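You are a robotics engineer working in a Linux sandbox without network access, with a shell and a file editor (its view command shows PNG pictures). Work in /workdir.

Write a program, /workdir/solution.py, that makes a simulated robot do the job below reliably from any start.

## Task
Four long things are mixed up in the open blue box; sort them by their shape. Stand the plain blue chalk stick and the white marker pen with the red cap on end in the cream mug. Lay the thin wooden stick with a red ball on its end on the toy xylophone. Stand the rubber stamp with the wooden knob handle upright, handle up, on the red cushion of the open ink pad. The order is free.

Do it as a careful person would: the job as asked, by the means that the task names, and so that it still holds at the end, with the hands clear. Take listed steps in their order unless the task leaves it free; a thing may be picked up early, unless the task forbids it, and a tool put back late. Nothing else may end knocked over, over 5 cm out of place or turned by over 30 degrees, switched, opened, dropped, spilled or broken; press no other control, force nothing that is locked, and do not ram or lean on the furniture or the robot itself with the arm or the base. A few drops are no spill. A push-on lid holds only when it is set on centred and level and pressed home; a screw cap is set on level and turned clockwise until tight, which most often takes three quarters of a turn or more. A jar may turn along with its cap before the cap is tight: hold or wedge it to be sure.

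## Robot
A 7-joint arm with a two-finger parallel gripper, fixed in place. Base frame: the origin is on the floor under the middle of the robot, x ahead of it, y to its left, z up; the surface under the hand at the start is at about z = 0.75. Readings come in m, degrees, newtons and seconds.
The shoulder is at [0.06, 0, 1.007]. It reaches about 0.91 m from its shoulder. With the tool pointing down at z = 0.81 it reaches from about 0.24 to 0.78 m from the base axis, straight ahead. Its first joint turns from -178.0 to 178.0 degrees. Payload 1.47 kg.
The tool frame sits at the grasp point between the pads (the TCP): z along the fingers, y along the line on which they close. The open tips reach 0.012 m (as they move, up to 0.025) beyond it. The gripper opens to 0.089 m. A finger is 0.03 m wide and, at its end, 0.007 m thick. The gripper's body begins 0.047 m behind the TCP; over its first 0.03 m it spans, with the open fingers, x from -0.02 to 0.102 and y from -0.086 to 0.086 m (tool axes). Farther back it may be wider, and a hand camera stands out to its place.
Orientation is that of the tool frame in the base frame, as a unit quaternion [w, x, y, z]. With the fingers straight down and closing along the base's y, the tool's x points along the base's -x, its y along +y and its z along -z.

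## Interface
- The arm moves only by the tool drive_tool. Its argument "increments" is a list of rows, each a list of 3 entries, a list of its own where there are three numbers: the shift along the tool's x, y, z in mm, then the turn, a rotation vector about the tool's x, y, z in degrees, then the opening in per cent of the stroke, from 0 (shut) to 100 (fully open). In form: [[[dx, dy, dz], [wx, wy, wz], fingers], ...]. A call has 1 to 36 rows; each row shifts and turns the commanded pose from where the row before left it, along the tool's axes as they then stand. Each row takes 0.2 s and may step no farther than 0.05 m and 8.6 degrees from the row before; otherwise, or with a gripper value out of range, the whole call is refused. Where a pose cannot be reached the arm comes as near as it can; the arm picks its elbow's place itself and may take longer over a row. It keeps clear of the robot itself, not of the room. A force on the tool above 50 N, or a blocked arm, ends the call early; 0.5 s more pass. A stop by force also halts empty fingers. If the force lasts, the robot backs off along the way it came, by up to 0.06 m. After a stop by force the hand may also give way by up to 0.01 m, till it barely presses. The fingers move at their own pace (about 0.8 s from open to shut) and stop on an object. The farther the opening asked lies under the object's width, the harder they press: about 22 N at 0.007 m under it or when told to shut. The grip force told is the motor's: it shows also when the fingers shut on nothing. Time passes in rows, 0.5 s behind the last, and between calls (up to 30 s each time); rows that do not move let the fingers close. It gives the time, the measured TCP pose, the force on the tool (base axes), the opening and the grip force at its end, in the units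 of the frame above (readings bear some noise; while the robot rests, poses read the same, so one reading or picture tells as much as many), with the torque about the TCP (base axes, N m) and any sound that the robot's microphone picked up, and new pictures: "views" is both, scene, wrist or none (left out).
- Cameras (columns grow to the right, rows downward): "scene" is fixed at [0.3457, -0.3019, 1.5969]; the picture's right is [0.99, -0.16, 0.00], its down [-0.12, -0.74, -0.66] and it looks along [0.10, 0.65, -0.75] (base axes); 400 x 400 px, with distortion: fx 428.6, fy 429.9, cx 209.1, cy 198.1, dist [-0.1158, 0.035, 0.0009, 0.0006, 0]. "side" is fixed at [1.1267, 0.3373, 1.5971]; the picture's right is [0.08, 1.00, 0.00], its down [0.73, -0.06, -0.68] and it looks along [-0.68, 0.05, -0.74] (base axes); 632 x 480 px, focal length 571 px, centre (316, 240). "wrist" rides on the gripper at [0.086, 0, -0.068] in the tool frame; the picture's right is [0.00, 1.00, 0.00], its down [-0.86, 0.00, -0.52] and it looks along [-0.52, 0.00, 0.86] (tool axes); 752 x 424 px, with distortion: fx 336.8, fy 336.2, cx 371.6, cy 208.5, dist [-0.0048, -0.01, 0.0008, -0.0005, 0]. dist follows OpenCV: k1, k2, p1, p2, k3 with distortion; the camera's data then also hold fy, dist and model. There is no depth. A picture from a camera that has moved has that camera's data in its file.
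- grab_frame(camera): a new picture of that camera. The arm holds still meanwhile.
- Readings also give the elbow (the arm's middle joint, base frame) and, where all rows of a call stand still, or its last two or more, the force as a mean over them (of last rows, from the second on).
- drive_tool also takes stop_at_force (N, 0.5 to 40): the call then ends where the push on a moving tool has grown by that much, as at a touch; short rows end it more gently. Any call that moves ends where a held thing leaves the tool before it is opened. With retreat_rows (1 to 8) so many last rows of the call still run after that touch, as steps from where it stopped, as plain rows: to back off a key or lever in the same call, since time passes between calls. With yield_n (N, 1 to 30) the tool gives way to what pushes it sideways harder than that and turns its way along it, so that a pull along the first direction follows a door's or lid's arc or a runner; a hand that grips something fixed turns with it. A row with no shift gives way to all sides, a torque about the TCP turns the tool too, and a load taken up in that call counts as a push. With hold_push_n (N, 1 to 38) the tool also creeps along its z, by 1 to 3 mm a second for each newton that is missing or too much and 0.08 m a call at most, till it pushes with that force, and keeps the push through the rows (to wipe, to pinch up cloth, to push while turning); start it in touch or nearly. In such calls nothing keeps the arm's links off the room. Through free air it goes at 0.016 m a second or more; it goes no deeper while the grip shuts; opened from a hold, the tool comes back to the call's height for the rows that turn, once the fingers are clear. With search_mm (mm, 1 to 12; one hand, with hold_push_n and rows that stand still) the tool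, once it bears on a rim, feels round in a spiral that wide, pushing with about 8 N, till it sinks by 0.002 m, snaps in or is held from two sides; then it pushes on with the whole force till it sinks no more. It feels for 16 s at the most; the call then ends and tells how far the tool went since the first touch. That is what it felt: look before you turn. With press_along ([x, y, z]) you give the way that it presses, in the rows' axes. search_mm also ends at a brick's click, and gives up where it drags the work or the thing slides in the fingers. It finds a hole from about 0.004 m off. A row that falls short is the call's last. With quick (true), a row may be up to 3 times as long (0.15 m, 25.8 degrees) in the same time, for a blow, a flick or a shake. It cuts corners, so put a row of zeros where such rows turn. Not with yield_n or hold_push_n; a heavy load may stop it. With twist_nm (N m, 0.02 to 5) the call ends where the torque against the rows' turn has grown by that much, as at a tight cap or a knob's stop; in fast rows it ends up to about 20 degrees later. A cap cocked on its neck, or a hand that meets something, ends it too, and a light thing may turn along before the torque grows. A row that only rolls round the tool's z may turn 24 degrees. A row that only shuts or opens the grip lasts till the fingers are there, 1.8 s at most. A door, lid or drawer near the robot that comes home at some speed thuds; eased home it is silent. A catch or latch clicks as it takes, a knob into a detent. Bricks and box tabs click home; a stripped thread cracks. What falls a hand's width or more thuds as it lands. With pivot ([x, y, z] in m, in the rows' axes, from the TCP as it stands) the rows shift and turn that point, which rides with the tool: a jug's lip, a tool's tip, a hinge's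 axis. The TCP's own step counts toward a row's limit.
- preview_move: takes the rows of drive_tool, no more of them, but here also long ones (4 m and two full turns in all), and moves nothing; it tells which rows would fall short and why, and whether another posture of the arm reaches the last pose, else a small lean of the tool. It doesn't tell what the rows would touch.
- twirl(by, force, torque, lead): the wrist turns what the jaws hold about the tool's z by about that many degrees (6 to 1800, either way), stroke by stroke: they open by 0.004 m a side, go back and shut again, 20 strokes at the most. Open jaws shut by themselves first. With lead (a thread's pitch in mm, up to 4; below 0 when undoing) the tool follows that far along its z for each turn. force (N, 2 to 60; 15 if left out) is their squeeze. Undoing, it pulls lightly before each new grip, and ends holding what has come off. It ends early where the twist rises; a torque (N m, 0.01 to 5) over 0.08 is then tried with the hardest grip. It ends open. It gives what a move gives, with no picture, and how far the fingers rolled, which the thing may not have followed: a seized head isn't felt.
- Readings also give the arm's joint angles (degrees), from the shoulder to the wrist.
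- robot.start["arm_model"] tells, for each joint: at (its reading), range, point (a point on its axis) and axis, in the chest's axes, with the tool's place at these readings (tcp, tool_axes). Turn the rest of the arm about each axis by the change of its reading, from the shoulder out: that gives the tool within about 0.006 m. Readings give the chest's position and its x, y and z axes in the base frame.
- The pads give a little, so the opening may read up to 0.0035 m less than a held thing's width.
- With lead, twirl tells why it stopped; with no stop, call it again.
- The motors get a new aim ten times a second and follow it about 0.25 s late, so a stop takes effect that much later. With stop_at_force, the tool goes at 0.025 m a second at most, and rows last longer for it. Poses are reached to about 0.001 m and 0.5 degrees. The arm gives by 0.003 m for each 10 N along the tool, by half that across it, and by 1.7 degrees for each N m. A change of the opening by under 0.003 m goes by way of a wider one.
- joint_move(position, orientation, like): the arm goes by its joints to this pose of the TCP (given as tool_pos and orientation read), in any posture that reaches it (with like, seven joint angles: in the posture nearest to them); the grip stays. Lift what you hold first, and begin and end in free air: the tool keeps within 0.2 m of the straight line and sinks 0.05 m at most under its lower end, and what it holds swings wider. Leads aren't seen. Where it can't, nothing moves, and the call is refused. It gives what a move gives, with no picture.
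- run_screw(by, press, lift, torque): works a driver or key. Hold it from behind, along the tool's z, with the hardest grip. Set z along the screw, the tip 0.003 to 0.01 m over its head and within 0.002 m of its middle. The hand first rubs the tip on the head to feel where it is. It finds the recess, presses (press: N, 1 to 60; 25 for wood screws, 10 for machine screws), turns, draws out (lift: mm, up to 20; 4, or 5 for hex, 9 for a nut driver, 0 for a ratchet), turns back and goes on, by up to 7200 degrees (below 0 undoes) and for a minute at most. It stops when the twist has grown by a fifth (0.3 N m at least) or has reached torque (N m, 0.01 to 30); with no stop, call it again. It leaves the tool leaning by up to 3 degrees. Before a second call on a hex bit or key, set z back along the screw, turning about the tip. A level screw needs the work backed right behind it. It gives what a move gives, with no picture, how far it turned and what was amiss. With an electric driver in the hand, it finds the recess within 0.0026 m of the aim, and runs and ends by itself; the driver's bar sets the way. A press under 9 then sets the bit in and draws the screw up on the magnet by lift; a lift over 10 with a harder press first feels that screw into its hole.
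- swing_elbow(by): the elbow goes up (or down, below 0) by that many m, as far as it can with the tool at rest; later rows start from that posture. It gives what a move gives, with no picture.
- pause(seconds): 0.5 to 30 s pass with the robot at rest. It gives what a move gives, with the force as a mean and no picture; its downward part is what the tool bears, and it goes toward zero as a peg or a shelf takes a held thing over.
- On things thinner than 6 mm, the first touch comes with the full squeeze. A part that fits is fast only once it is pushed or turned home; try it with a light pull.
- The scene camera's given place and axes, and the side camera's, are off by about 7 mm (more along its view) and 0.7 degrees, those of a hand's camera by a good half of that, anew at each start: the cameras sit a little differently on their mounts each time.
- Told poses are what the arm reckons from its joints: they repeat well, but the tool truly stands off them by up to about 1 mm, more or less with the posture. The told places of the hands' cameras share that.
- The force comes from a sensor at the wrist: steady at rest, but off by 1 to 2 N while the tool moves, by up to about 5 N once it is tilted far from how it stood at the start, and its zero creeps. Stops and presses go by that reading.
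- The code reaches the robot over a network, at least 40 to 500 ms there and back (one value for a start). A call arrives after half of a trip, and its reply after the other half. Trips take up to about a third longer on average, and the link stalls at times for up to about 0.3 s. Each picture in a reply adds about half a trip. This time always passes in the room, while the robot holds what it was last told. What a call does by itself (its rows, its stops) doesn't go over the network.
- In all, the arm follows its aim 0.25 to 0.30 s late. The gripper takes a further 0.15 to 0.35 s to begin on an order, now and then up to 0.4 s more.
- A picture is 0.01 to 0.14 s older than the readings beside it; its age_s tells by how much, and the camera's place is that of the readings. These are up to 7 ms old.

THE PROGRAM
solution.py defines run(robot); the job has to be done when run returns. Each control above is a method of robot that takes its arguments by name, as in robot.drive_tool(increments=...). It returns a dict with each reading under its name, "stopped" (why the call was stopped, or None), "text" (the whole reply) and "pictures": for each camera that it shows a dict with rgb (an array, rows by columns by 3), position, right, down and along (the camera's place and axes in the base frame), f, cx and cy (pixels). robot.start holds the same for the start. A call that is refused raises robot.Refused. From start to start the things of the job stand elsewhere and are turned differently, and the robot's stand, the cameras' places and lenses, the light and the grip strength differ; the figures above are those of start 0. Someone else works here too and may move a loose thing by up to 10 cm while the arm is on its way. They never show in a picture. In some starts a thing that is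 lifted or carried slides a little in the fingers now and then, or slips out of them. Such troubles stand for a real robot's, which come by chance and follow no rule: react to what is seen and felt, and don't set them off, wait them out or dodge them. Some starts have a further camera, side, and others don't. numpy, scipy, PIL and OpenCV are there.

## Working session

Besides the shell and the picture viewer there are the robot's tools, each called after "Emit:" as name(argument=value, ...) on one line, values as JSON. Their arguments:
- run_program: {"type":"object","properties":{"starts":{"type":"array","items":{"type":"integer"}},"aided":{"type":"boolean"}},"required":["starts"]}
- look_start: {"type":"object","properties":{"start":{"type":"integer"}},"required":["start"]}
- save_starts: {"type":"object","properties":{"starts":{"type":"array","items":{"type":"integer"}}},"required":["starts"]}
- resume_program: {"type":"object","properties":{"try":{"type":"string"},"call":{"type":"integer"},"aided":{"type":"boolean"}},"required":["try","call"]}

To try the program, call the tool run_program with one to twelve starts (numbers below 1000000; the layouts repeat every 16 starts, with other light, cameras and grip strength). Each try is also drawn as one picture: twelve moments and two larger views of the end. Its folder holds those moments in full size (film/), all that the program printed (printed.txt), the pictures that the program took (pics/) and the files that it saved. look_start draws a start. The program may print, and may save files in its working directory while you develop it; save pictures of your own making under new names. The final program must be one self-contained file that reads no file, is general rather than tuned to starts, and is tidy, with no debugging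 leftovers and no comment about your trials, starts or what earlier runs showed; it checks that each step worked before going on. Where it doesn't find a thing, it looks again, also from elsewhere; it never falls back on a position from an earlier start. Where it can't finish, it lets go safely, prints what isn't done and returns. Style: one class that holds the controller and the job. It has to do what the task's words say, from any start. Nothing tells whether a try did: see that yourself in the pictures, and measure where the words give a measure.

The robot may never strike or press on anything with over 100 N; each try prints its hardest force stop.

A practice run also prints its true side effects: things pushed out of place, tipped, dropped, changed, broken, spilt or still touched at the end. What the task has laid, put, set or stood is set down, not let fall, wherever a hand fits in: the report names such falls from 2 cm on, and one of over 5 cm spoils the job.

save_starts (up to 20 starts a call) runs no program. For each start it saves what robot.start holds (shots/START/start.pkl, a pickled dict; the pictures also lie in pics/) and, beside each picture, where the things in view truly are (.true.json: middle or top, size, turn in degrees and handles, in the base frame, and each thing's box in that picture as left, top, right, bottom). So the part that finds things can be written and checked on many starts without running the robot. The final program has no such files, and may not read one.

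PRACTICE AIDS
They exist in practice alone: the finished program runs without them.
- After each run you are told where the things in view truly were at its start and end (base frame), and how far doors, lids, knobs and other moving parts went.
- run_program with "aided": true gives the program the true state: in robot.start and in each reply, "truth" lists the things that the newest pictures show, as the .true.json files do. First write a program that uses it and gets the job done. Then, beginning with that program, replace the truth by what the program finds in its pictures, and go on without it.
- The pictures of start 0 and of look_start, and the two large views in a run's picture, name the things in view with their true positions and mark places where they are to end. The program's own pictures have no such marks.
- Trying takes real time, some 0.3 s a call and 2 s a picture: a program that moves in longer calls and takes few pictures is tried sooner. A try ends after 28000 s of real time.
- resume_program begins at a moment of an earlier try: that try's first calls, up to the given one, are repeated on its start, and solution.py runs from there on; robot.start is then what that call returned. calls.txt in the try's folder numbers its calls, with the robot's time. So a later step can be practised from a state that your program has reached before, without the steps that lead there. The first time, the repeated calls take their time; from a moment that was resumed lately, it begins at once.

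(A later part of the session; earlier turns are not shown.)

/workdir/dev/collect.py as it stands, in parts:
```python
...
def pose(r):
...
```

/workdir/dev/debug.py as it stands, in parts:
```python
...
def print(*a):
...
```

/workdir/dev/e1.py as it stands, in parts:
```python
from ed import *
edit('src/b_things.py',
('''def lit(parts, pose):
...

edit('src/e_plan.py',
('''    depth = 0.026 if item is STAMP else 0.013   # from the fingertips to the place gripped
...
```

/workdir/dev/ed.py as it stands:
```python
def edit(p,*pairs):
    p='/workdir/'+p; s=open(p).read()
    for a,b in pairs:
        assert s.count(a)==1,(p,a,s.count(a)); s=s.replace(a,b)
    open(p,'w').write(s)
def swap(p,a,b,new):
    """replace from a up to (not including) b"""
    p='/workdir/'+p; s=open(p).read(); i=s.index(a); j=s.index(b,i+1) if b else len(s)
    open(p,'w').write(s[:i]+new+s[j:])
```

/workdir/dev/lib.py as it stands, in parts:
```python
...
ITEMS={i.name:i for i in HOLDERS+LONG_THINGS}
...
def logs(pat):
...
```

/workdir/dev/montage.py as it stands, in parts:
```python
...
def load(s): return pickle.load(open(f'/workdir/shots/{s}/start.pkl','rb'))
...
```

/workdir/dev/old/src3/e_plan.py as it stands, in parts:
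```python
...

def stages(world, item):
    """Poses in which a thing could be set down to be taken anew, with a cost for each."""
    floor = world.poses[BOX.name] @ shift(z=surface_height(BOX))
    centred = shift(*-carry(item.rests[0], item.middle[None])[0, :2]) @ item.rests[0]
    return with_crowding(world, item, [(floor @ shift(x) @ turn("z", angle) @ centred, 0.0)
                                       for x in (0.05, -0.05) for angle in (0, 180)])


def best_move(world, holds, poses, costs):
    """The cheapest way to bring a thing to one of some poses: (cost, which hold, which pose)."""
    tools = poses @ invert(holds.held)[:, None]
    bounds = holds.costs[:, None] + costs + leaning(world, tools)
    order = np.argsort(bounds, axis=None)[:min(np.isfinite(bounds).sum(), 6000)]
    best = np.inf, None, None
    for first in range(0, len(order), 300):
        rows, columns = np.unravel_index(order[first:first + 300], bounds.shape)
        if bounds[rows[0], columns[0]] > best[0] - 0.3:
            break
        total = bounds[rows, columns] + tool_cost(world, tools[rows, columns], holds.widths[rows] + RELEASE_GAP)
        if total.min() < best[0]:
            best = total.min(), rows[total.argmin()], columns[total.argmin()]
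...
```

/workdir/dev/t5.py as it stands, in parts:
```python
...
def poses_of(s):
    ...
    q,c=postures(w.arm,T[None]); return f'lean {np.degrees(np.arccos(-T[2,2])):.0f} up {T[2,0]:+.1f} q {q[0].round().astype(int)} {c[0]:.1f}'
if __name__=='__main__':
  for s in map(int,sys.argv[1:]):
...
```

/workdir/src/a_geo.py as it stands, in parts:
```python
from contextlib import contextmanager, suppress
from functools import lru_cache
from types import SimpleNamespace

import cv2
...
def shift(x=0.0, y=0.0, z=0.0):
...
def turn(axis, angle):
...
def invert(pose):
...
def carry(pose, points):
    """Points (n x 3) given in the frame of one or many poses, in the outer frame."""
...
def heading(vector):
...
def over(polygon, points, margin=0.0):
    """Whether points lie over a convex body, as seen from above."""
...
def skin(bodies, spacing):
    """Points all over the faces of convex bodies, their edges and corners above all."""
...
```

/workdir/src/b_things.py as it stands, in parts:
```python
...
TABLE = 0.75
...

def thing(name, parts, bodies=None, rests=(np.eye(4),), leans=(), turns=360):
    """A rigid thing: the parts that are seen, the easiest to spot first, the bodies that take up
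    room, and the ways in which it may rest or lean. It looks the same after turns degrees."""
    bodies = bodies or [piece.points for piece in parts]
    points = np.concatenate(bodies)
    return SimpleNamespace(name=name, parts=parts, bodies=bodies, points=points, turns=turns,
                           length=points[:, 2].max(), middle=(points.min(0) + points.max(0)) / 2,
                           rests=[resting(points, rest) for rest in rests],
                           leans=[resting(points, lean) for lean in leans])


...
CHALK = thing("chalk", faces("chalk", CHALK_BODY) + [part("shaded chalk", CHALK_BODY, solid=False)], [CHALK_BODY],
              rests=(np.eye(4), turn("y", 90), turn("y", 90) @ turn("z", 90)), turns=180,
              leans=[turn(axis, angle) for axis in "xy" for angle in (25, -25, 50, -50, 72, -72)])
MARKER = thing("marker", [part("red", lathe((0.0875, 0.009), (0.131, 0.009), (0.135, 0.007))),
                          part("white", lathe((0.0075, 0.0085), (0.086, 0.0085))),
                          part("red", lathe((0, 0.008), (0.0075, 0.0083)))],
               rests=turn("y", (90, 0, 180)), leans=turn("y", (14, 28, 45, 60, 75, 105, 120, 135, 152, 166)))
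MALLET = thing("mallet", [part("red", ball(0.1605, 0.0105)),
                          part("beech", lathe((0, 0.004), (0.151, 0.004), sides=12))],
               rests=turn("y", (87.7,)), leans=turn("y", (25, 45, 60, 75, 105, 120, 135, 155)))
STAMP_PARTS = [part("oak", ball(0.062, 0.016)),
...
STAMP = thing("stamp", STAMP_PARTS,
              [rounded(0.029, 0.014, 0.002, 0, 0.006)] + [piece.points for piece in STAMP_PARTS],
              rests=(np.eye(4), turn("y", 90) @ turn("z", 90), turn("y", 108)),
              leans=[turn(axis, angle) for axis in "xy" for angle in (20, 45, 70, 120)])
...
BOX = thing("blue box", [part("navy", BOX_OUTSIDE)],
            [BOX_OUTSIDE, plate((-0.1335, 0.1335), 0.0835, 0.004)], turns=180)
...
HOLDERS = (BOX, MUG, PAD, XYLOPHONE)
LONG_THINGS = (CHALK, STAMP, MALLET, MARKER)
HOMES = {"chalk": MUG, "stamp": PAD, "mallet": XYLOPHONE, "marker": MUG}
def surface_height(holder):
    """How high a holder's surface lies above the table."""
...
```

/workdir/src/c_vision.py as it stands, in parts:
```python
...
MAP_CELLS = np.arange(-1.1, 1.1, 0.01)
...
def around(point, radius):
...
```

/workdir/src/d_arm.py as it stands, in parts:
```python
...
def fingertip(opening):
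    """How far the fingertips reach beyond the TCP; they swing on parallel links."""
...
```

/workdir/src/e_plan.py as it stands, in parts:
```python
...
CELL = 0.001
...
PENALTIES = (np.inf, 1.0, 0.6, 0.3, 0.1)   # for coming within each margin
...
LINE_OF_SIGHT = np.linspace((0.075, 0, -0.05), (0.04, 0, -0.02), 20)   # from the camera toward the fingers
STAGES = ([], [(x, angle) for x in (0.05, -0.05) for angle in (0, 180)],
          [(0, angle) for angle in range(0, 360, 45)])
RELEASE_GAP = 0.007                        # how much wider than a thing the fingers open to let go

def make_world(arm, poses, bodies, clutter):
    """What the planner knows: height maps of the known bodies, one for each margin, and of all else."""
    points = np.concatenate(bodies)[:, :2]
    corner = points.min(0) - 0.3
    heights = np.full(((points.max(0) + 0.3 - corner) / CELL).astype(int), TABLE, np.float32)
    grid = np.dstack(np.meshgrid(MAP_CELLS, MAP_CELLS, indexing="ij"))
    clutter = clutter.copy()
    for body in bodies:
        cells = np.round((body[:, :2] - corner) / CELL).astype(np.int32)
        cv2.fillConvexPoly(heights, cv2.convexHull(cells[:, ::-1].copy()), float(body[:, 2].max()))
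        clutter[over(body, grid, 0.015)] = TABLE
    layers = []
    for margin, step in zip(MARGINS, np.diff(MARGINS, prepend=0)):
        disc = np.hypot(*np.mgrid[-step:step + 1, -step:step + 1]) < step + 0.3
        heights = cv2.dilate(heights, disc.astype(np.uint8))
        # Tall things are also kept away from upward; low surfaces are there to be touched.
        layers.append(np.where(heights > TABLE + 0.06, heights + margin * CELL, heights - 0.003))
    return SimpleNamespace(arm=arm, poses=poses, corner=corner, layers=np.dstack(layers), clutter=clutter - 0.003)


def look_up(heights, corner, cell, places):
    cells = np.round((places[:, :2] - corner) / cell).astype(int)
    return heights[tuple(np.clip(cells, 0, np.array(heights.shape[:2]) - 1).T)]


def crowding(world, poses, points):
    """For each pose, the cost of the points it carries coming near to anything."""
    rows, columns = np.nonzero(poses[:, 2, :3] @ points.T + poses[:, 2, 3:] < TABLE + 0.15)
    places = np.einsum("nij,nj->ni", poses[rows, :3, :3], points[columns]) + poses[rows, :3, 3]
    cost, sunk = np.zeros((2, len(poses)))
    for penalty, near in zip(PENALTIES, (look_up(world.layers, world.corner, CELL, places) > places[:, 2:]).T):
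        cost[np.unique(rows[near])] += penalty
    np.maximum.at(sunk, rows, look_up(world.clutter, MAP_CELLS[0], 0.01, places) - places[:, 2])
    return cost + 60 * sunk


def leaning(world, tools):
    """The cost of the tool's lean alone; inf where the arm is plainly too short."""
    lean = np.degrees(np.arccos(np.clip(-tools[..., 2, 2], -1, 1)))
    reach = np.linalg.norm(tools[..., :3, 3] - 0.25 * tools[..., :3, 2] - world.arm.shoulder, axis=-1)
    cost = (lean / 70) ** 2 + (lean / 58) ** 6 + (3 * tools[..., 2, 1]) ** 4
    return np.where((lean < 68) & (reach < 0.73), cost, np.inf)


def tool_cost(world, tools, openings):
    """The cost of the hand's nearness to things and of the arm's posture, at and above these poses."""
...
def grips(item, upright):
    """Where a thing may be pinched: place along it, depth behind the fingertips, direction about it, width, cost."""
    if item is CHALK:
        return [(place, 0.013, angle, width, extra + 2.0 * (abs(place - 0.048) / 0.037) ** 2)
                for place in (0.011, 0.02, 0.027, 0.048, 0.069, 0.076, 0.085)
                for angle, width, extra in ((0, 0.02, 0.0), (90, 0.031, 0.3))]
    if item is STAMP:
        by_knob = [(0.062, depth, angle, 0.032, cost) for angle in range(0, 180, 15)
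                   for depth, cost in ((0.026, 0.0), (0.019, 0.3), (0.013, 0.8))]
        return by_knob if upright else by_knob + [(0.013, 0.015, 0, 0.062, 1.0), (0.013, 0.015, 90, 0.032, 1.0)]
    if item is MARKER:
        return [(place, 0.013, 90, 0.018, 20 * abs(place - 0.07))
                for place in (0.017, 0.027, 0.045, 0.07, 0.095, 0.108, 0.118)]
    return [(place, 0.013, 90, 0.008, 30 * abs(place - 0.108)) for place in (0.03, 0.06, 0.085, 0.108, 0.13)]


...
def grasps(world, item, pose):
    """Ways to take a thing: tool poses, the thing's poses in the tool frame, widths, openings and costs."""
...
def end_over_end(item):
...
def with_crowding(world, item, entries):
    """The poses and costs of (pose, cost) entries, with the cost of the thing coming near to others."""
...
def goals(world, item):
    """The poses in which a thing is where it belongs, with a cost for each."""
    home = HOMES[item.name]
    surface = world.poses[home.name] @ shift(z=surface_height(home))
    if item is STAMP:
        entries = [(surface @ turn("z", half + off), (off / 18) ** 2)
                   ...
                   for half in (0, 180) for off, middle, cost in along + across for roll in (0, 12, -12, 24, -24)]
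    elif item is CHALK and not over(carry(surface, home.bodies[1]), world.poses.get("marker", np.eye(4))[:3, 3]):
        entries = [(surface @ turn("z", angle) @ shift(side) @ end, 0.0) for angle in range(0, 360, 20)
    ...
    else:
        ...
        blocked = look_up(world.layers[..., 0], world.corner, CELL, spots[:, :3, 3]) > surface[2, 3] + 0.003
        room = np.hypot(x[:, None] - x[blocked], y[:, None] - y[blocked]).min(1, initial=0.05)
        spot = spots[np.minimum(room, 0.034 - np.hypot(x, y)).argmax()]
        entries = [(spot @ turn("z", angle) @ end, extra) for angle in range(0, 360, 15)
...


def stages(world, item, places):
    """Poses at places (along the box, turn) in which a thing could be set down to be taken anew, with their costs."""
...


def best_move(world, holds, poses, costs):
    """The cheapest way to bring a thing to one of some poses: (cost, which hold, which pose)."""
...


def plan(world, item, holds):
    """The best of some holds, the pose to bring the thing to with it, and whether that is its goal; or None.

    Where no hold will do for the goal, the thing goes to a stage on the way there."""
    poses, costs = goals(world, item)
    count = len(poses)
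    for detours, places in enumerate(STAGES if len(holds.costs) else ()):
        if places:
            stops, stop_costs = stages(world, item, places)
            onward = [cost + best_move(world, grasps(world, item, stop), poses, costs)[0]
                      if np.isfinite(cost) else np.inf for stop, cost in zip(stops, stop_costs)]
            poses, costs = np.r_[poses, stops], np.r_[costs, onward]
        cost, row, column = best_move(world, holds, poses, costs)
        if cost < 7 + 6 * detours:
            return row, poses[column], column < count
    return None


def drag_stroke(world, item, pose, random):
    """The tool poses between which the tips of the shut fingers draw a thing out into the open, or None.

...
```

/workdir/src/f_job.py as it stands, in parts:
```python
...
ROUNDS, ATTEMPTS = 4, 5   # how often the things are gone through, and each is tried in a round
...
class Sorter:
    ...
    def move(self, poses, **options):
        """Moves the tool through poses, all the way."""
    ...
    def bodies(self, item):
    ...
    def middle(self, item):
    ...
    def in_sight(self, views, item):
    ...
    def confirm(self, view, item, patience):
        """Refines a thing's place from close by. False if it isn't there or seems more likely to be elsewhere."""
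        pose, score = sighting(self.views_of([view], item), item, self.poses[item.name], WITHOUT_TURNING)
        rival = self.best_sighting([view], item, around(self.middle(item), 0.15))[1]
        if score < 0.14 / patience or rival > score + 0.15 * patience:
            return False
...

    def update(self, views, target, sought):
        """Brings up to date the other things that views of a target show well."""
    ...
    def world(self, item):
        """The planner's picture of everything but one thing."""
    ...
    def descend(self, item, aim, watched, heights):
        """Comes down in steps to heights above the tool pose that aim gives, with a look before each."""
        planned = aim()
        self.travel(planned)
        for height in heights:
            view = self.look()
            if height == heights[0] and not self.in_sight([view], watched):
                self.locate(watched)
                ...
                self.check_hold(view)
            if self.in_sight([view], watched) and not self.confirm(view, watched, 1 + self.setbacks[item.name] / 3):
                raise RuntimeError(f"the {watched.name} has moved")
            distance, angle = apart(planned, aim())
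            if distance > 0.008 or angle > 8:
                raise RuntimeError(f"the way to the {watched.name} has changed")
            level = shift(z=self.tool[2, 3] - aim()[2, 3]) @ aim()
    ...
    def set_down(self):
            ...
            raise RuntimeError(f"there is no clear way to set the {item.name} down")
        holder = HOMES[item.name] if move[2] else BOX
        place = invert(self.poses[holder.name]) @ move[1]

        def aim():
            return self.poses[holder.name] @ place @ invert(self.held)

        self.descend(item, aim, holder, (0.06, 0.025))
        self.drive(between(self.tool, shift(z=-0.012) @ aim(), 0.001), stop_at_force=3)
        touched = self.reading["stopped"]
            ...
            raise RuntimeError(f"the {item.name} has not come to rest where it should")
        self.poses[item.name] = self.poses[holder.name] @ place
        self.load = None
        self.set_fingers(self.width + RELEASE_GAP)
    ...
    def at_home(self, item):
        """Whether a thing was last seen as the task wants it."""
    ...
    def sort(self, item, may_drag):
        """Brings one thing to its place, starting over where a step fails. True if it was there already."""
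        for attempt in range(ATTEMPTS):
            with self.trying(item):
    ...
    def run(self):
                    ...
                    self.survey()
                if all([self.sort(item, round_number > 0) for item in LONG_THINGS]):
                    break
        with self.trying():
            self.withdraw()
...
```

View /workdir/dev/v.png

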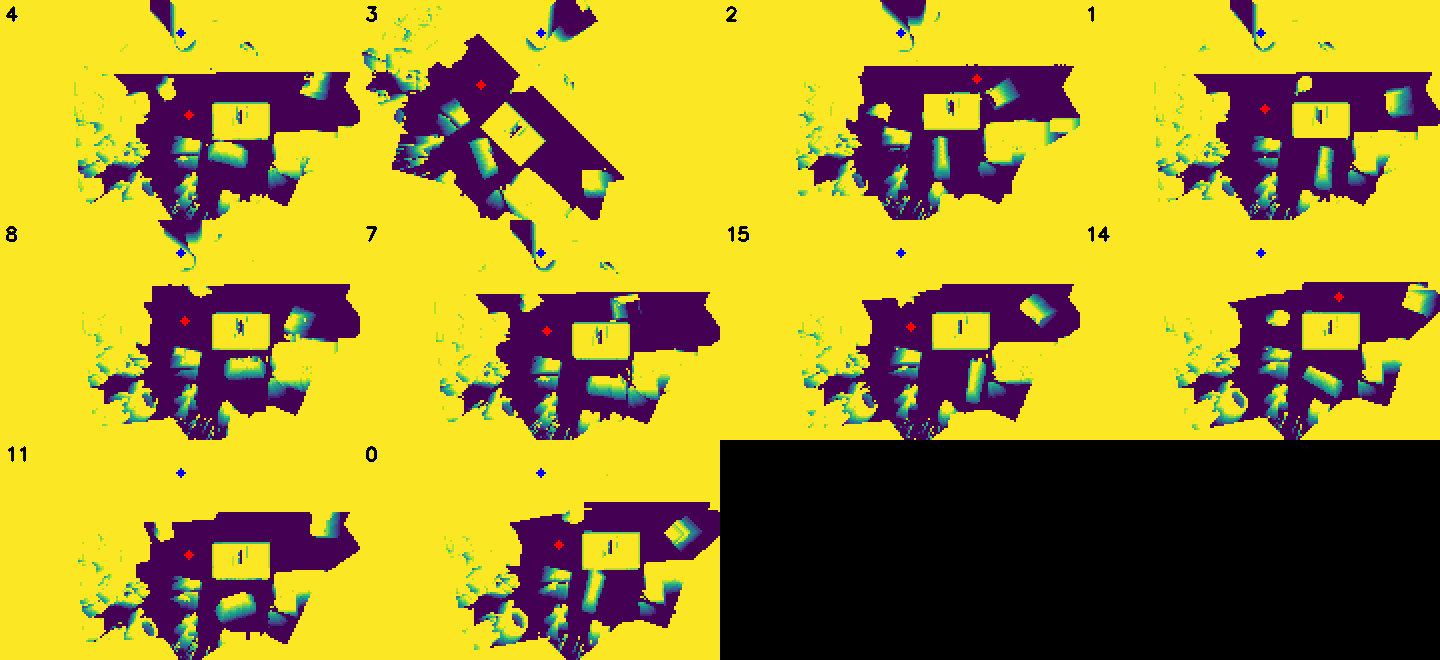

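```bash
cd /workdir/dev; python3 - <<'E'
from ed import *
edit('src/e_plan.py',
('''STAGES = ([], [(x, angle) for x in (0.05, -0.05) for angle in (0, 180)],
          [(0, angle) for angle in range(0, 360, 45)])
''',''),
('''    clutter = clutter.copy()
    for body in bodies:''','''    clutter, bare = clutter.copy(), clutter <= TABLE
    for body in bodies:'''),
('''        clutter[over(body, grid, 0.015)] = TABLE
''','''        near = over(body, grid, 0.015)
        clutter[near], bare[near] = TABLE, False
'''),
('''    return SimpleNamespace(arm=arm, poses=poses, corner=corner, layers=np.dstack(layers), clutter=clutter - 0.003)
''','''    return SimpleNamespace(arm=arm, poses=poses, corner=corner, layers=np.dstack(layers), clutter=clutter - 0.003,
                           bare=bare)
'''))
swap('src/e_plan.py','def stages(','def best_move','''def stages(world, item):
    """Sets of poses in which a thing could be set down to be taken anew, with their costs.

    The first are in the box, the others on the roomiest patches of bare table within easy reach."""
    rests = [shift(*-carry(rest, item.middle[None])[0, :2]) @ rest
             for rest in (item.rests[:1] if item is MARKER else item.rests)]
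    floor = world.poses[BOX.name] @ shift(z=surface_height(BOX))
    yield with_crowding(world, item, [(floor @ shift(x) @ turn("z", angle) @ rest, 1.0)
                                      for x in (0.05, -0.05) for angle in (0, 180) for rest in rests])
    grid = np.dstack(np.meshgrid(MAP_CELLS, MAP_CELLS, indexing="ij"))
    room = 0.01 * cv2.distanceTransform(world.bare.astype(np.uint8), cv2.DIST_L2, 5)
    ease = np.minimum(room, 0.14) - 0.2 * np.abs(np.linalg.norm(grid - world.arm.shoulder[:2], axis=2) - 0.45)
    for first in (0, 22, 11):
        spot = grid[np.unravel_index(ease.argmax(), ease.shape)]
        ease[np.linalg.norm(grid - spot, axis=2) < 0.1] -= 0.05
        yield with_crowding(world, item, [(shift(*spot, TABLE) @ turn("z", angle) @ rest, 1.0)
                                          for angle in range(first, 360, 45) for rest in rests])


''')
swap('src/e_plan.py','def plan(','def drag_stroke','''def plan(world, item, holds):
    """The best of some holds and the pose to bring the thing to with it, or None.

    Where no hold will do for the goal, the thing goes to a stage on the way there."""
    poses, costs = goals(world, item)
    detours = stages(world, item)
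    for limit in (7, 12, 16, 22, 30) if len(holds.costs) else ():
        if limit > 7:
            stops, stop_costs = next(detours)
            onward = [cost + best_move(world, grasps(world, item, stop), poses, costs)[0]
                      if np.isfinite(cost) else np.inf for stop, cost in zip(stops, stop_costs)]
            poses, costs = np.r_[poses, stops], np.r_[costs, onward]
        cost, row, column = best_move(world, holds, poses, costs)
        if cost < limit:
            return row, poses[column]
    return None


''')
edit('src/e_plan.py',('''        return [(place, 0.013, angle, width, extra + 2.0 * (abs(place - 0.048) / 0.037) ** 2)
                for place in (0.011, 0.02, 0.027, 0.048, 0.069, 0.076, 0.085)
                for angle, width, extra in ((0, 0.02, 0.0), (90, 0.031, 0.3))]
''','''        # Lying, it is too heavy to be held level by its end.
        return [(0.048 + side * off, 0.013, angle, width, extra + (off / (0.026 if upright else 0.012)) ** 2)
                for off in ((0, 0.021, 0.028, 0.037) if upright else (0, 0.01, 0.02)) for side in {np.sign(off), -np.sign(off)}
                for angle, width, extra in ((0, 0.02, 0.0), (90, 0.031, 0.3))]
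'''))
E
cat > t16.py <<'E'
# planner coverage for things that lie anywhere in the box
from t5 import *
from multiprocessing import Pool
import os,collections
CL={}
def clutter_of(s):
    if not CL:
        if not os.path.exists('/tmp/CL.pkl'):
            pickle.dump({int(n.split('start')[1])%16:L['clutter'] for n,L,b in logs('01[0-9]_*') if L.get('clutter') is not None},open('/tmp/CL.pkl','wb'))
        CL.update(pickle.load(open('/tmp/CL.pkl','rb')))
    return CL.get(s)
def world_for(arm,P,it,s):
    return make_world(arm,P,[carry(P[o.name],b) for o in HOLDERS+LONG_THINGS if o is not it for b in o.bodies],clutter_of(s))
def scenario(k,name,rest):
    clutter_of(0); s=sorted(CL)[k%len(CL)]
    rng=np.random.default_rng(k); arm,P=poses_of(s); it=ITEMS[name]
    order=[o.name for o in LONG_THINGS]
    for o in LONG_THINGS:
        if o is not it and (ALONE or order.index(o.name)<order.index(name)):
            w=world_for(arm,P,o,s); G,c=goals(w,o); P[o.name]=G[c.argmin()]
    r=it.rests[rest]; pts=skin(it.bodies,.004)
    while 1:
        x,y,a=rng.uniform(-.13,.13),rng.uniform(-.08,.08),rng.uniform(0,360)
        T=shift(x,y,.004)@turn('z',a)@shift(*-carry(r,it.middle[None])[0,:2])@r
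        if (np.abs(carry(T,it.points)[:,:2])<[.1335,.0835]).all():
            Q=carry(P[BOX.name]@T,pts)
            if not any(over(carry(P[o.name],b),Q).any() for o in LONG_THINGS if o is not it for b in o.bodies): break
    P[name]=P[BOX.name]@T; return arm,P,(x,y,a),s
def one(arg):
    k,name,rest=arg; arm,P,g,s=scenario(k,name,rest); it=ITEMS[name]; t0=time.time(); w=world_for(arm,P,it,s); way=''
    G=goals(w,it)[0]
    for n in range(1,6):
        H=grasps(w,it,P[name])
        if not len(H.costs): return name,rest,way+'nograsp',g,time.time()-t0,k
        r=plan(w,it,H)
        if r is None: return name,rest,way+'noplan',g,time.time()-t0,k
        P[name]=r[1]
        if np.abs(G-r[1]).max((1,2)).min()<1e-9: return name,rest,way+'G',g,time.time()-t0,k
        way+=('B' if over(carry(P[BOX.name],BOX.bodies[0]),r[1][:3,3]) else 'T')+('^' if abs(r[1][2,2])>.9 else '_')
    return name,rest,'loop',g,time.time()-t0,k
ALONE=int(os.environ.get('ALONE',1))
if __name__=='__main__':
    clutter_of(0); print(sorted(CL))
    N=int(sys.argv[1]); cases=[(c.split(':')[0],int(c.split(':')[1])) for c in sys.argv[2:]]
    R=Pool(2).map(one,[(k,n,r) for n,r in cases for k in range(N)],1); pickle.dump(R,open('/tmp/R16.pkl','wb'))
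    for n,r in cases:
        g=[x for x in R if x[:2]==(n,r)]; print(n,r,dict(sorted(collections.Counter(x[2] for x in g).items())),f"t {np.mean([x[4] for x in g]):.1f} max {max(x[4] for x in g):.1f}")
E
export OMP_NUM_THREADS=1; time timeout 560 python3 t16.py 16 chalk:1 chalk:2 stamp:1 stamp:2 marker:0
```

```text
[0, 1, 2, 3, 4, 5, 6, 7, 8, 9, 10, 11, 14, 15]
chalk 1 {'nograsp': 7, 'noplan': 9} t 13.5 max 27.3
chalk 2 {'nograsp': 6, 'noplan': 10} t 13.0 max 24.1
stamp 1 {'B_G': 2, 'G': 1, 'T_G': 3, 'nograsp': 10} t 4.0 max 18.2
stamp 2 {'B_B^G': 2, 'B_G': 1, 'T_B^G': 1, 'T_G': 2, 'nograsp': 10} t 4.9 max 22.0
marker 0 {'B_G': 9, 'G': 4, 'nograsp': 3} t 1.3 max 1.9
real	5m7.665s
user	9m53.272s
sys	0m13.476s
```

```bash
cd /workdir/dev; cat > t14.py <<'E'
from t16 import *
R=pickle.load(open('/tmp/R16.pkl','rb'))
k=[r[5] for r in R if r[:3]==('chalk',1,'noplan')][0]
arm,P,g,s=scenario(k,'chalk',1); it=CHALK; w=world_for(arm,P,it,s); G,c=goals(w,it); print('goals',len(G),np.sort(c)[:5],np.isfinite(c).sum(), P['marker'][:3,3],P['mug'][:3,3])
H=grasps(w,it,P['chalk']); print(len(H.costs),np.sort(H.costs)[:5])
for st,sc in stages(w,it):
    print('stage',st[0][:3,3])
    for T,x in list(zip(st,sc))[:9]:
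        h=grasps(w,it,T); print('  up',round(T[2,2]),x,len(h.costs),h.costs.min(initial=99).round(1),'->goal',best_move(w,h,G,c)[0], 'from',best_move(w,H,T[None],np.zeros(1))[0])
E
OMP_NUM_THREADS=1 python3 t14.py | head -24
```

```text
goals 48 [inf inf inf inf inf] 0 [0.3128 0.2209 0.757 ] [0.3128 0.2209 0.75  ]
81 [1.7519 1.8812 1.9519 2.3149 2.3527]
stage [0.5   0.25  0.754]
  up 1 1.0 392 0.1 ->goal inf from 5.8848238634235805
  up 0 1.0 152 0.8 ->goal inf from 2.514416746913351
  up 0 1.0 152 0.2 ->goal inf from inf
  up 1 1.0 392 0.1 ->goal inf from 6.6843304644907775
  up 0 1.0 152 0.8 ->goal inf from 1.9615540257773687
  up 0 1.0 152 0.2 ->goal inf from inf
  up 1 1.0 366 0.1 ->goal inf from 8.18395792182523
  up 0 1.0 152 0.9 ->goal inf from 2.186920433063393
  up 0 1.0 152 0.3 ->goal inf from inf
stage [ 0.44 -0.02  0.75]
  up 1 1.0 332 0.2 ->goal inf from inf
  up 0 1.0 502 0.4 ->goal inf from 1.9054086829661643
  up 0 1.0 499 0.0 ->goal inf from inf
  up 1 1.0 488 0.1 ->goal inf from 6.159231648481765
  up 0 1.0 704 0.4 ->goal inf from 1.9690661597788448
  up 0 1.0 694 0.1 ->goal inf from inf
  up 1 1.0 336 0.0 ->goal inf from 7.439073450083384
  up 0 1.0 738 0.5 ->goal inf from 2.0225045213637296
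  up 0 1.0 728 0.2 ->goal inf from inf
stage [0.5  0.06 0.75]
  up 1 1.0 374 0.1 ->goal inf from 8.301307166764877
```

```bash
cd /workdir/dev; python3 - <<'E'
from ed import *
swap('src/e_plan.py','def drag_stroke',None,'''def touches(world, item, pose, course):
    """Tool poses with the tips of the shut fingers on a thing, how far each is off it across its course, and costs."""
    points = carry(pose, skin(item.bodies, 0.004))
    yaws = (75, 90, 105) if item.rolls else (0, 45, 75, 90, 105, 135)
    tilts = np.array([turn("z", half + yaw) @ turn("y", pitch) @ turn("x", 180 + roll) @ shift(z=-fingertip(0.0))
                      for half in (0, 180) for yaw in yaws for pitch in (0, 8, -8) for roll in (0, 20, -20)])
    entries = []
    for place in np.linspace(0.011, item.length - 0.011, 7):
        spot = pose[:3, 3] + place * pose[:3, 2]
        spot[2] = points[around(spot, 0.018)(points[:, :2]), 2].max()
        entries += [(tool, off, (off / 0.015) ** 2 + 10 * abs(place - item.middle[2]))
                    for off in np.linspace(-0.012, 0.012, 7) for tool in shift(*spot) @ course @ shift(y=off) @ tilts]
    tools, offs, costs = (np.array(column) for column in zip(*entries))
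    return tools, offs, costs + 4 * leaning(world, tools) + tool_cost(world, tools, np.zeros(len(tools)))


def drag_stroke(world, item, pose, random):
    """The tool poses between which the tips of the shut fingers draw a thing out into the open, or None.

    A round thing rolls back along the fingertips as they go, so across itself it follows only half of the way."""
    course = turn("z", heading(pose[:3, 2 if abs(pose[2, 2]) < 0.8 else 1]))
    tools, offs, costs = touches(world, item, pose, course)
    room = CELL * cv2.distanceTransform((world.layers[..., 0] < TABLE + 0.06).astype(np.uint8), cv2.DIST_L2, 5)
    points = skin(item.bodies, 0.005)
    best = np.inf, None
    for along, across in product((0, 0.025, -0.025, 0.06, -0.06),
                                 np.arange(-0.024, 0.025, 0.004) if item.rolls else (0, 0.025, -0.025, 0.05, -0.05)):
        way, rolled = course[:3, :2] @ (along, across), across * item.rolls
        stroke = way + rolled * course[:3, 1]
        some = np.nonzero(np.isfinite(costs) & (np.abs(offs + rolled) < 0.0125))[0]
        passed = shift(*np.outer(way, (0.5, 1))) @ pose
        if not (len(some) and way.any()) or np.isinf(crowding(world, passed, points)).any():
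            continue
        some = some[np.argsort(costs[some])[:200]]
        openness = np.minimum(look_up(room, world.corner, CELL, carry(passed[1], points)), 0.08).mean()
        prospect = grasps(world, item, passed[1]).costs.min(initial=5.0) - 150 * openness + random.uniform(0, 0.5)
        total = prospect + costs[some] + sum(tool_cost(world, shift(*share * stroke) @ tools[some], 0.0 * some) / 2
                                             for share in (0.5, 1))
        if total.min() < best[0]:
            start = tools[some[total.argmin()]]
            best = total.min(), (start, shift(*stroke) @ start)
    return best[1]
''')
edit('src/a_geo.py',('from functools import lru_cache\n','from functools import lru_cache\nfrom itertools import product\n'))
edit('src/b_things.py',('leans=(), turns=360):','leans=(), turns=360, rolls=False):'),
('points=points, turns=turns,','points=points, turns=turns, rolls=rolls,'),
('''               rests=turn("y", (90, 0, 180)), leans=''','''               rests=turn("y", (90, 0, 180)), rolls=True,
               leans='''),
('rests=turn("y", (87.7,)), leans','rests=turn("y", (87.7,)), rolls=True, leans'))
edit('src/e_plan.py',('''        room = np.hypot(x[:, None] - x[blocked], y[:, None] - y[blocked]).min(1, initial=0.05)
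''','''        blocked = blocked if blocked.any() else x < 0.003   # room is left for the chalk
        room = np.hypot(x[:, None] - x[blocked], y[:, None] - y[blocked]).min(1)
'''),
('''        return [(0.048 + side * off, 0.013, angle, width, extra + (off / (0.026 if upright else 0.012)) ** 2)
                for off in ((0, 0.021, 0.028, 0.037) if upright else (0, 0.01, 0.02)) for side in {np.sign(off), -np.sign(off)}
                for angle, width, extra in ((0, 0.02, 0.0), (90, 0.031, 0.3))]
''','''        places = (0.011, 0.02, 0.027, 0.048, 0.069, 0.076, 0.085) if upright else (0.028, 0.038, 0.048, 0.058, 0.068)
        return [(place, 0.013, angle, width, extra + ((place - 0.048) / (0.026 if upright else 0.012)) ** 2)
                for place in places for angle, width, extra in ((0, 0.02, 0.0), (90, 0.031, 0.3))]
'''))
edit('dev/t16.py',('''    for n in range(1,6):
        H=grasps(w,it,P[name])
        if not len(H.costs): return name,rest,way+'nograsp',g,time.time()-t0,k
        r=plan(w,it,H)
        if r is None: return name,rest,way+'noplan',g,time.time()-t0,k
''','''    for n in range(1,9):
        H=grasps(w,it,P[name])
        r=plan(w,it,H)
        if r is None:
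            way+='D' if len(H.costs) else 'd'; st=drag_stroke(w,it,P[name],np.random.default_rng(n))
            if st is None: return name,rest,way+'-stuck',g,time.time()-t0,k
            d=st[1][:3,3]-st[0][:3,3]; ax=P[name][:3,2]*[1,1,0]; ax/=np.linalg.norm(ax)+1e-9
            if it.rolls: d=(d+ax*(d@ax))/2
            P[name]=shift(*d)@P[name]; continue
'''),("'loop'","way+'-loop'"))
E
export OMP_NUM_THREADS=1; time timeout 570 python3 t16.py 14 chalk:1 stamp:1 marker:0
```

```text
[0, 1, 2, 3, 4, 5, 6, 7, 8, 9, 10, 11, 14, 15]
real	9m30.009s
user	0m0.282s
sys	0m0.036s
```

```bash
pkill -f t16.py; cd /workdir/dev; cat > t14.py <<'E'
from t16 import *
import cProfile,pstats
for k in (0,1,2):
    arm,P,g,s=scenario(k,'chalk',1); it=CHALK; w=world_for(arm,P,it,s)
    t0=time.time(); H=grasps(w,it,P['chalk']); t1=time.time()
    pr=cProfile.Profile(); pr.enable()
    r=plan(w,it,H); t2=time.time(); print(k,np.round(g,3),len(H.costs),r and r[1][:3,2:].T,f'{t1-t0:.1f} {t2-t1:.1f}',flush=True)
    if r is None: st=drag_stroke(w,it,P['chalk'],np.random.default_rng(0)); print('drag',st and st[1][:3,3]-st[0][:3,3],time.time()-t2,flush=True)
    pr.disable()
    if k<2: pstats.Stats(pr).sort_stats('cumtime').print_stats(12)
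E
OMP_NUM_THREADS=1 timeout 400 python3 t14.py | grep -v '^$' | cut -c1-150 | head -50
```

```text
0 [ 0.036 -0.037 14.75 ] 0 None 0.1 0.1
drag [0.042  0.0369 0.    ] 8.434599876403809
         1069793 function calls (1069787 primitive calls) in 8.497 seconds
   Ordered by: cumulative time
   List reduced from 247 to 12 due to restriction <12>
   ncalls  tottime  percall  cumtime  percall filename:lineno(function)
        1    0.015    0.015    8.434    8.434 /workdir/src/e_plan.py:235(drag_stroke)
       40    0.018    0.000    7.728    0.193 /workdir/src/e_plan.py:60(tool_cost)
      144    2.421    0.017    6.252    0.043 /workdir/src/e_plan.py:41(crowding)
       13    0.000    0.000    3.066    0.236 {built-in method builtins.sum}
       39    0.002    0.000    3.066    0.079 /workdir/src/e_plan.py:255(<genexpr>)
        1    0.005    0.005    2.836    2.836 /workdir/src/e_plan.py:219(touches)
       13    0.040    0.003    2.425    0.187 /workdir/src/e_plan.py:106(grasps)
      302    1.159    0.004    1.732    0.006 /workdir/src/e_plan.py:36(look_up)
       72    0.177    0.002    1.484    0.021 /workdir/src/d_arm.py:78(postures)
      144    1.316    0.009    1.316    0.009 {method 'at' of 'numpy.ufunc' objects}
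     1800    0.684    0.000    0.755    0.000 /workdir/src/d_arm.py:61(forward)
1 [ -0.057  -0.002 353.065] 81 None 0.2 41.4
drag [-0.003  -0.0248  0.    ] 9.00392460823059
         5298095 function calls (5298089 primitive calls) in 50.443 seconds
   Ordered by: cumulative time
   List reduced from 256 to 12 due to restriction <12>
   ncalls  tottime  percall  cumtime  percall filename:lineno(function)
      136    0.072    0.001   45.068    0.331 /workdir/src/e_plan.py:60(tool_cost)
      101    0.318    0.003   42.848    0.424 /workdir/src/e_plan.py:106(grasps)
        1    0.055    0.055   41.439   41.439 /workdir/src/e_plan.py:201(plan)
      716   12.469    0.017   34.889    0.049 /workdir/src/e_plan.py:41(crowding)
      250    1.352    0.005   10.416    0.042 /workdir/src/d_arm.py:78(postures)
     1450    6.506    0.004    9.632    0.007 /workdir/src/e_plan.py:36(look_up)
        1    0.018    0.018    9.003    9.003 /workdir/src/e_plan.py:235(drag_stroke)
      716    8.482    0.012    8.482    0.012 {method 'at' of 'numpy.ufunc' objects}
     6250    5.252    0.001    5.558    0.001 /workdir/src/d_arm.py:61(forward)
       17    0.000    0.000    3.802    0.224 {built-in method builtins.sum}
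       51    0.003    0.000    3.801    0.075 /workdir/src/e_plan.py:255(<genexpr>)
2 [ -0.062  -0.032 293.121] 7 None 0.2 32.8
drag [ 0.0426 -0.0362  0.    ] 5.113107442855835
```

```bash
cd /workdir/dev; cat > t14.py <<'E'
from t16 import *
for k in (1,2,3):
    arm,P,g,s=scenario(k,'chalk',1); it=CHALK; w=world_for(arm,P,it,s); G,c=goals(w,it); print('goals',len(G),np.sort(c)[:5],np.isfinite(c).sum(), P['marker'][:3,3]-P['mug'][:3,3], G[0][:3,3]-P['mug'][:3,3])
    st,sc=next(stages(w,it)); h=grasps(w,it,st[0]); print(best_move(w,h,G,c))
E
OMP_NUM_THREADS=1 timeout 300 python3 t14.py | head -24
```

```text
goals 48 [inf inf inf inf inf] 0 [ 0.    -0.     0.007] [ 0.    -0.022  0.007]
(inf, None, None)
goals 48 [inf inf inf inf inf] 0 [ 0.    -0.     0.007] [-0.022 -0.     0.007]
(inf, None, None)
goals 48 [ 2.  2.  2.  2. inf] 4 [ 0.    -0.     0.007] [ 0.    -0.022  0.007]
(inf, None, None)
```

```bash
cd /workdir/dev; python3 - <<'E'
from ed import *
swap('src/e_plan.py','def look_up','def leaning','''def look_up(heights, corner, cell, places):
    rows, columns = (np.clip(((places[:, i] - corner[i]) / cell + 0.5).astype(int), 0, heights.shape[i] - 1)
                     for i in (0, 1))
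    return heights[rows, columns]


def crowding(world, poses, points):
    """For each pose, the cost of the points it carries coming near to anything."""
    places = carry(poses, points)
    low = places[..., 2] < TABLE + 0.15
    rows, places = np.nonzero(low)[0], places[low]
    cost, sunk = np.zeros((2, len(poses)))
    depth = look_up(world.clutter, (MAP_CELLS[0],) * 2, 0.01, places) - places[:, 2]
    np.maximum.at(sunk, rows[depth > 0], depth[depth > 0])
    for penalty, layer in zip(PENALTIES[::-1], world.layers[::-1]):
        near = look_up(layer, world.corner, CELL, places) > places[:, 2]
        rows, places = rows[near], places[near]
        cost[np.unique(rows)] += penalty
    return cost + 60 * sunk


''')
s=open('/workdir/src/e_plan.py').read().replace('layers=np.dstack(layers)','layers=layers').replace('world.layers[..., 0]','world.layers[0]'); open('/workdir/src/e_plan.py','w').write(s)
edit('src/e_plan.py',('''    if item is STAMP:
        entries = [(surface @ turn("z", half + off), (off / 18) ** 2)''','''    shared = any(other is not item and other.name in world.poses
                 and over(carry(surface, home.bodies[0]), world.poses[other.name][:3, 3]) for other in (CHALK, MARKER))
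    if item is STAMP:
        entries = [(surface @ turn("z", half + off), (off / 18) ** 2)'''),
('''    elif item is CHALK and not over(carry(surface, home.bodies[1]), world.poses.get("marker", np.eye(4))[:3, 3]):''','''    elif item is CHALK and not shared:'''),
('''        blocked = blocked if blocked.any() else x < 0.003   # room is left for the chalk
''','''        blocked |= (x < 0.003) & (not shared)   # room is left for the chalk
'''))
E
OMP_NUM_THREADS=1 timeout 300 python3 t14.py | head -24; export OMP_NUM_THREADS=1; (time timeout 2000 python3 t16.py 14 chalk:1 stamp:1 marker:0) > /tmp/o16.txt 2>&1 &
sleep 420; cat /tmp/o16.txt
```

```text
goals 48 [0.1 0.1 0.1 0.1 0.1] 48 [ 0.018 -0.     0.007] [-0.012 -0.006  0.007]
(inf, None, None)
goals 48 [0.1 0.1 0.1 0.1 0.1] 48 [ 0.018 -0.     0.007] [-0.012 -0.006  0.007]
(inf, None, None)
goals 48 [0.1 0.1 0.1 0.1 0.1] 48 [ 0.018 -0.     0.007] [-0.012 -0.006  0.007]
(inf, None, None)
[0, 1, 2, 3, 4, 5, 6, 7, 8, 9, 10, 11, 14, 15]
```

```bash
pkill -f t16.py; cd /workdir/dev; python3 - <<'E'
from ed import *
edit('src/e_plan.py',('''    shared = any(other is not item and other.name in world.poses
                 and over(carry(surface, home.bodies[0]), world.poses[other.name][:3, 3]) for other in (CHALK, MARKER))
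''',''),
('''    elif item is CHALK and not shared:
        entries = [(surface @ turn("z", angle) @ shift(side) @ end, 0.0) for angle in range(0, 360, 20)
                   for side in (0.006, -0.006) for end in (np.eye(4), end_over_end(item))]
''','''    elif item is CHALK:   # off the middle, to leave room for the marker
        entries = [(surface @ turn("z", angle) @ shift(side) @ end, 0.0) for angle in range(0, 360, 20)
                   for side in (0.006, -0.006) for end in (np.eye(4), end_over_end(item))]
'''),
('''        blocked |= (x < 0.003) & (not shared)   # room is left for the chalk
''',''))
edit('dev/t16.py',("if o is not it and (ALONE or","if o is not it and not (it is CHALK and o is MARKER) and (ALONE or"),
("R=Pool(2).map(one,[(k,n,r) for n,r in cases for k in range(N)],1);","R=[]\n    for x in Pool(2).imap_unordered(one,[(k,n,r) for k in range(N) for n,r in cases]): R.append(x); print(x[5],x[:3],np.round(x[3],3),round(x[4]),file=open('/tmp/p16.txt','a'))\n    "))
E
sed -i 's/^     pickle.dump(R/    pickle.dump(R/' t16.py; rm -f /tmp/p16.txt; export OMP_NUM_THREADS=1; (time timeout 2000 python3 t16.py 14 chalk:1 stamp:1 marker:0) > /tmp/o16.txt 2>&1 &
sleep 400; cat /tmp/o16.txt; sort -k2,2 /tmp/p16.txt
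```

```text
[0, 1, 2, 3, 4, 5, 6, 7, 8, 9, 10, 11, 14, 15]
chalk 1 {'T_B^G': 5, 'dB^G': 2, 'dT_B^G': 6, 'dddddddd-loop': 1} t 16.9 max 31.7
stamp 1 {'B_G': 2, 'G': 1, 'T_G': 2, 'dB_G': 6, 'dG': 1, 'dT_B^G': 1, 'dT_B_G': 1} t 8.5 max 20.0
marker 0 {'B_G': 9, 'G': 2, 'dB_G': 2, 'dddB_G': 1} t 3.4 max 18.2

real	3m42.193s
user	6m33.624s
sys	0m15.214s
0 ('chalk', 1, 'T_B^G') [  0.058   0.004 111.687] 22
1 ('chalk', 1, 'dB^G') [ -0.058  -0.054 349.173] 4
10 ('chalk', 1, 'T_B^G') [-0.091  0.002 48.931] 21
11 ('chalk', 1, 'dB^G') [  0.075   0.027 184.458] 6
12 ('chalk', 1, 'dT_B^G') [-0.083 -0.024 82.995] 17
13 ('chalk', 1, 'dT_B^G') [ 0.082 -0.    89.381] 32
2 ('chalk', 1, 'T_B^G') [ -0.062  -0.032 293.121] 10
3 ('chalk', 1, 'dT_B^G') [ -0.092   0.032 105.112] 21
4 ('chalk', 1, 'dT_B^G') [ -0.084   0.017 253.751] 17
5 ('chalk', 1, 'dddddddd-loop') [  0.079   0.049 185.517] 10
6 ('chalk', 1, 'T_B^G') [  0.045  -0.027 244.77 ] 13
7 ('chalk', 1, 'T_B^G') [ -0.071  -0.032 314.479] 20
8 ('chalk', 1, 'dT_B^G') [ -0.091  -0.021 102.463] 32
9 ('chalk', 1, 'dT_B^G') [  0.072   0.035 329.537] 15
0 ('marker', 0, 'dB_G') [ 0.036 -0.037 14.75 ] 10
1 ('marker', 0, 'G') [ -0.057  -0.002 353.065] 2
10 ('marker', 0, 'dB_G') [ -0.042  -0.056 164.527] 4
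11 ('marker', 0, 'B_G') [  0.032  -0.021 184.1  ] 1
12 ('marker', 0, 'B_G') [ -0.012  -0.005 333.906] 2
13 ('marker', 0, 'B_G') [-0.024  0.003 42.134] 2
2 ('marker', 0, 'B_G') [ 0.041  0.01  54.022] 2
3 ('marker', 0, 'B_G') [ -0.018   0.014 265.622] 2
4 ('marker', 0, 'dddB_G') [  0.011   0.064 171.775] 18
5 ('marker', 0, 'B_G') [  0.052  -0.008 287.618] 2
6 ('marker', 0, 'B_G') [  0.01   -0.025 132.864] 2
7 ('marker', 0, 'G') [ -0.064  -0.009 181.637] 0
8 ('marker', 0, 'B_G') [-0.016 -0.02  38.503] 2
9 ('marker', 0, 'B_G') [-0.016 -0.002 23.456] 1
0 ('stamp', 1, 'dB_G') [ 0.036 -0.037 14.75 ] 8
1 ('stamp', 1, 'T_G') [  0.085  -0.015 197.854] 15
10 ('stamp', 1, 'dB_G') [  0.049   0.055 153.183] 6
11 ('stamp', 1, 'dB_G') [ -0.097  -0.    216.539] 7
12 ('stamp', 1, 'dT_B^G') [-0.083 -0.024 82.995] 20
13 ('stamp', 1, 'B_G') [-0.024  0.003 42.134] 4
2 ('stamp', 1, 'dT_B_G') [ -0.062  -0.032 293.121] 17
3 ('stamp', 1, 'T_G') [ -0.018   0.014 265.622] 14
4 ('stamp', 1, 'dB_G') [ -0.018   0.046 354.295] 7
5 ('stamp', 1, 'dG') [  0.079   0.049 185.517] 6
6 ('stamp', 1, 'B_G') [  0.01   -0.025 132.864] 4
7 ('stamp', 1, 'dB_G') [ -0.071  -0.032 314.479] 6
8 ('stamp', 1, 'G') [-0.016 -0.02  38.503] 0
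9 ('stamp', 1, 'dB_G') [  0.072   0.035 329.537] 6
```

```bash
cd /workdir/dev; grep -h REFUSED ../runs/01[4-6]_*/log.txt | cut -c1-600 | head -5; python3 - <<'E'
from ed import *
edit('src/e_plan.py',
('''    """The best of some holds and the pose to bring the thing to with it, or None.
''','''    """The best of some holds, the pose to bring the thing to with it, and whether that is its goal; or None.
'''),
('''    detours = stages(world, item)
    for limit in (7, 12, 16, 22, 30) if len(holds.costs) else ():
        if limit > 7:
''','''    count, detours = len(poses), stages(world, item)
    for limit in COST_LIMITS if len(holds.costs) else ():
        if limit > COST_LIMITS[0]:
'''),
('return row, poses[column]\n','return row, poses[column], column < count\n'),
('RELEASE_GAP = 0.007 ','COST_LIMITS = (7, 12, 16, 22, 30)          # what a plan may cost before the next set of stages is tried\nRELEASE_GAP = 0.007 '))
edit('src/f_job.py',
('''with a look before each."""
        planned = aim()''','''with a look before each.

        watched is the thing that the aim depends on, if any."""
        planned = aim()'''),
('if height == heights[0] and not self.in_sight([view], watched):','if watched and height == heights[0] and not self.in_sight([view], watched):'),
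('''            if self.in_sight([view], watched) and not self.confirm(view, watched, 1 + self.setbacks[item.name] / 3):
''','''            if watched and not self.confirm(view, watched, 1 + self.setbacks[item.name] / 3):
'''),
('''f"the way to the {watched.name} has changed"''','''f"the way planned for the {item.name} no longer fits"'''),
('''        """Refines a thing's place from close by. False if it isn't there or seems more likely to be elsewhere."""
''','''        """Refines a thing's place from close by. False if it isn't there or seems more likely to be elsewhere."""
        if not self.in_sight([view], item):
            return True
'''),
('''        holder = HOMES[item.name] if move[2] else BOX
        place = invert(self.poses[holder.name]) @ move[1]

        def aim():
            return self.poses[holder.name] @ place @ invert(self.held)

        self.descend(item, aim, holder, (0.06, 0.025))
''','''        holder = HOMES[item.name] if move[2] else None
        home = self.poses[HOMES[item.name].name]

        def aim():
            return (self.poses[holder.name] @ invert(home) @ move[1] if holder else move[1]) @ invert(self.held)

        self.descend(item, aim, holder, (0.06, 0.025))
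'''),
('''        self.poses[item.name] = self.poses[holder.name] @ place
''','''        self.poses[item.name] = aim() @ self.held
'''),
('''        """Brings one thing to its place, starting over where a step fails. True if it was there already."""
''','''        """Brings one thing to its place, starting over where a step fails. True if it was there already."""
'''),
('''                if all([self.sort(item, round_number > 0) for item in LONG_THINGS]):
                    break
''','''                # The marker waits for the chalk, which needs the empty mug.
                if all([(item is not MARKER or self.at_home(CHALK) or round_number == ROUNDS - 1)
                        and self.sort(item, round_number > 0) for item in LONG_THINGS]):
                    break
'''))
E
sed -n '/def run(self)/,$p' ../src/f_job.py
```

```text
   [call 175] REFUSED it found no way there; nothing moved {'position': [0.2842607981520026, -0.17290889746712138, 0.9646277308128863], 'orientation': [-0.08749757649240336, 0.8251258082342307, 0.3622986018252104, 0.42456012272617066], 'like': [-69.12014072010581, -29.90059897057634, -5.5258522541267325, 154.68177685025194, 45.771206326375534, 80.4683218139
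   [call 265] REFUSED it found no way there; nothing moved {'position': [0.2868059244074654, -0.22182502767705015, 0.9713971621905511], 'orientation': [-0.05178219594496128, 0.8511783694458235, 0.29424854934405376, 0.4315458014852963], 'like': [-72.25778045785636, -26.066111509778523, -5.072365277508055, 151.27767468667747, 49.487143653665356, 76.3804949717
   [call 271] REFUSED it found no way there; nothing moved {'position': [0.28702473909563, -0.2222535030985202, 0.971397162168574], 'orientation': [-0.051543480809196296, 0.8513410012140751, 0.2937776796411651, 0.4315743785056537], 'like': [-72.23801205507252, -26.00586474212713, -5.065792960652573, 151.23694530784098, 49.537178445943766, 76.31545150270739,
   [call 284] REFUSED it found no way there; nothing moved {'position': [0.28705442683140264, -0.22239820415134023, 0.9713971621676412], 'orientation': [-0.05145131076655203, 0.8514037222151395, 0.2935958569219536, 0.43158537650953016], 'like': [-72.24020179860116, -25.989672980532305, -5.064020353181348, 151.2259858472006, 49.55059877020625, 76.29801680919
   [call 334] REFUSED it found no way there; nothing moved {'position': [0.29179482094512493, -0.21818702580583796, 0.971397162238792], 'orientation': [-0.055589960849392786, 0.8485475074392441, 0.3017514755923766, 0.43107183954560535], 'like': [-71.04913964149739, -25.92293712284632, -5.056686494757031, 151.18075677870183, 49.60579244673909, 76.22636350966
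    def run(self):
        """Sorts all four things, round after round till one finds nothing left to do."""
        for round_number in range(ROUNDS):
            with self.trying():
                if self.clutter is None:
                    self.survey()
                # The marker waits for the chalk, which needs the empty mug.
                if all([(item is not MARKER or self.at_home(CHALK) or round_number == ROUNDS - 1)
                        and self.sort(item, round_number > 0) for item in LONG_THINGS]):
                    break
        with self.trying():
            self.withdraw()
        undone = [item.name for item in LONG_THINGS if not self.at_home(item)]
        print(f"not done: {', '.join(undone)}" if undone else "all four things are in their places")


def run(robot):
    Sorter(robot).run()
```

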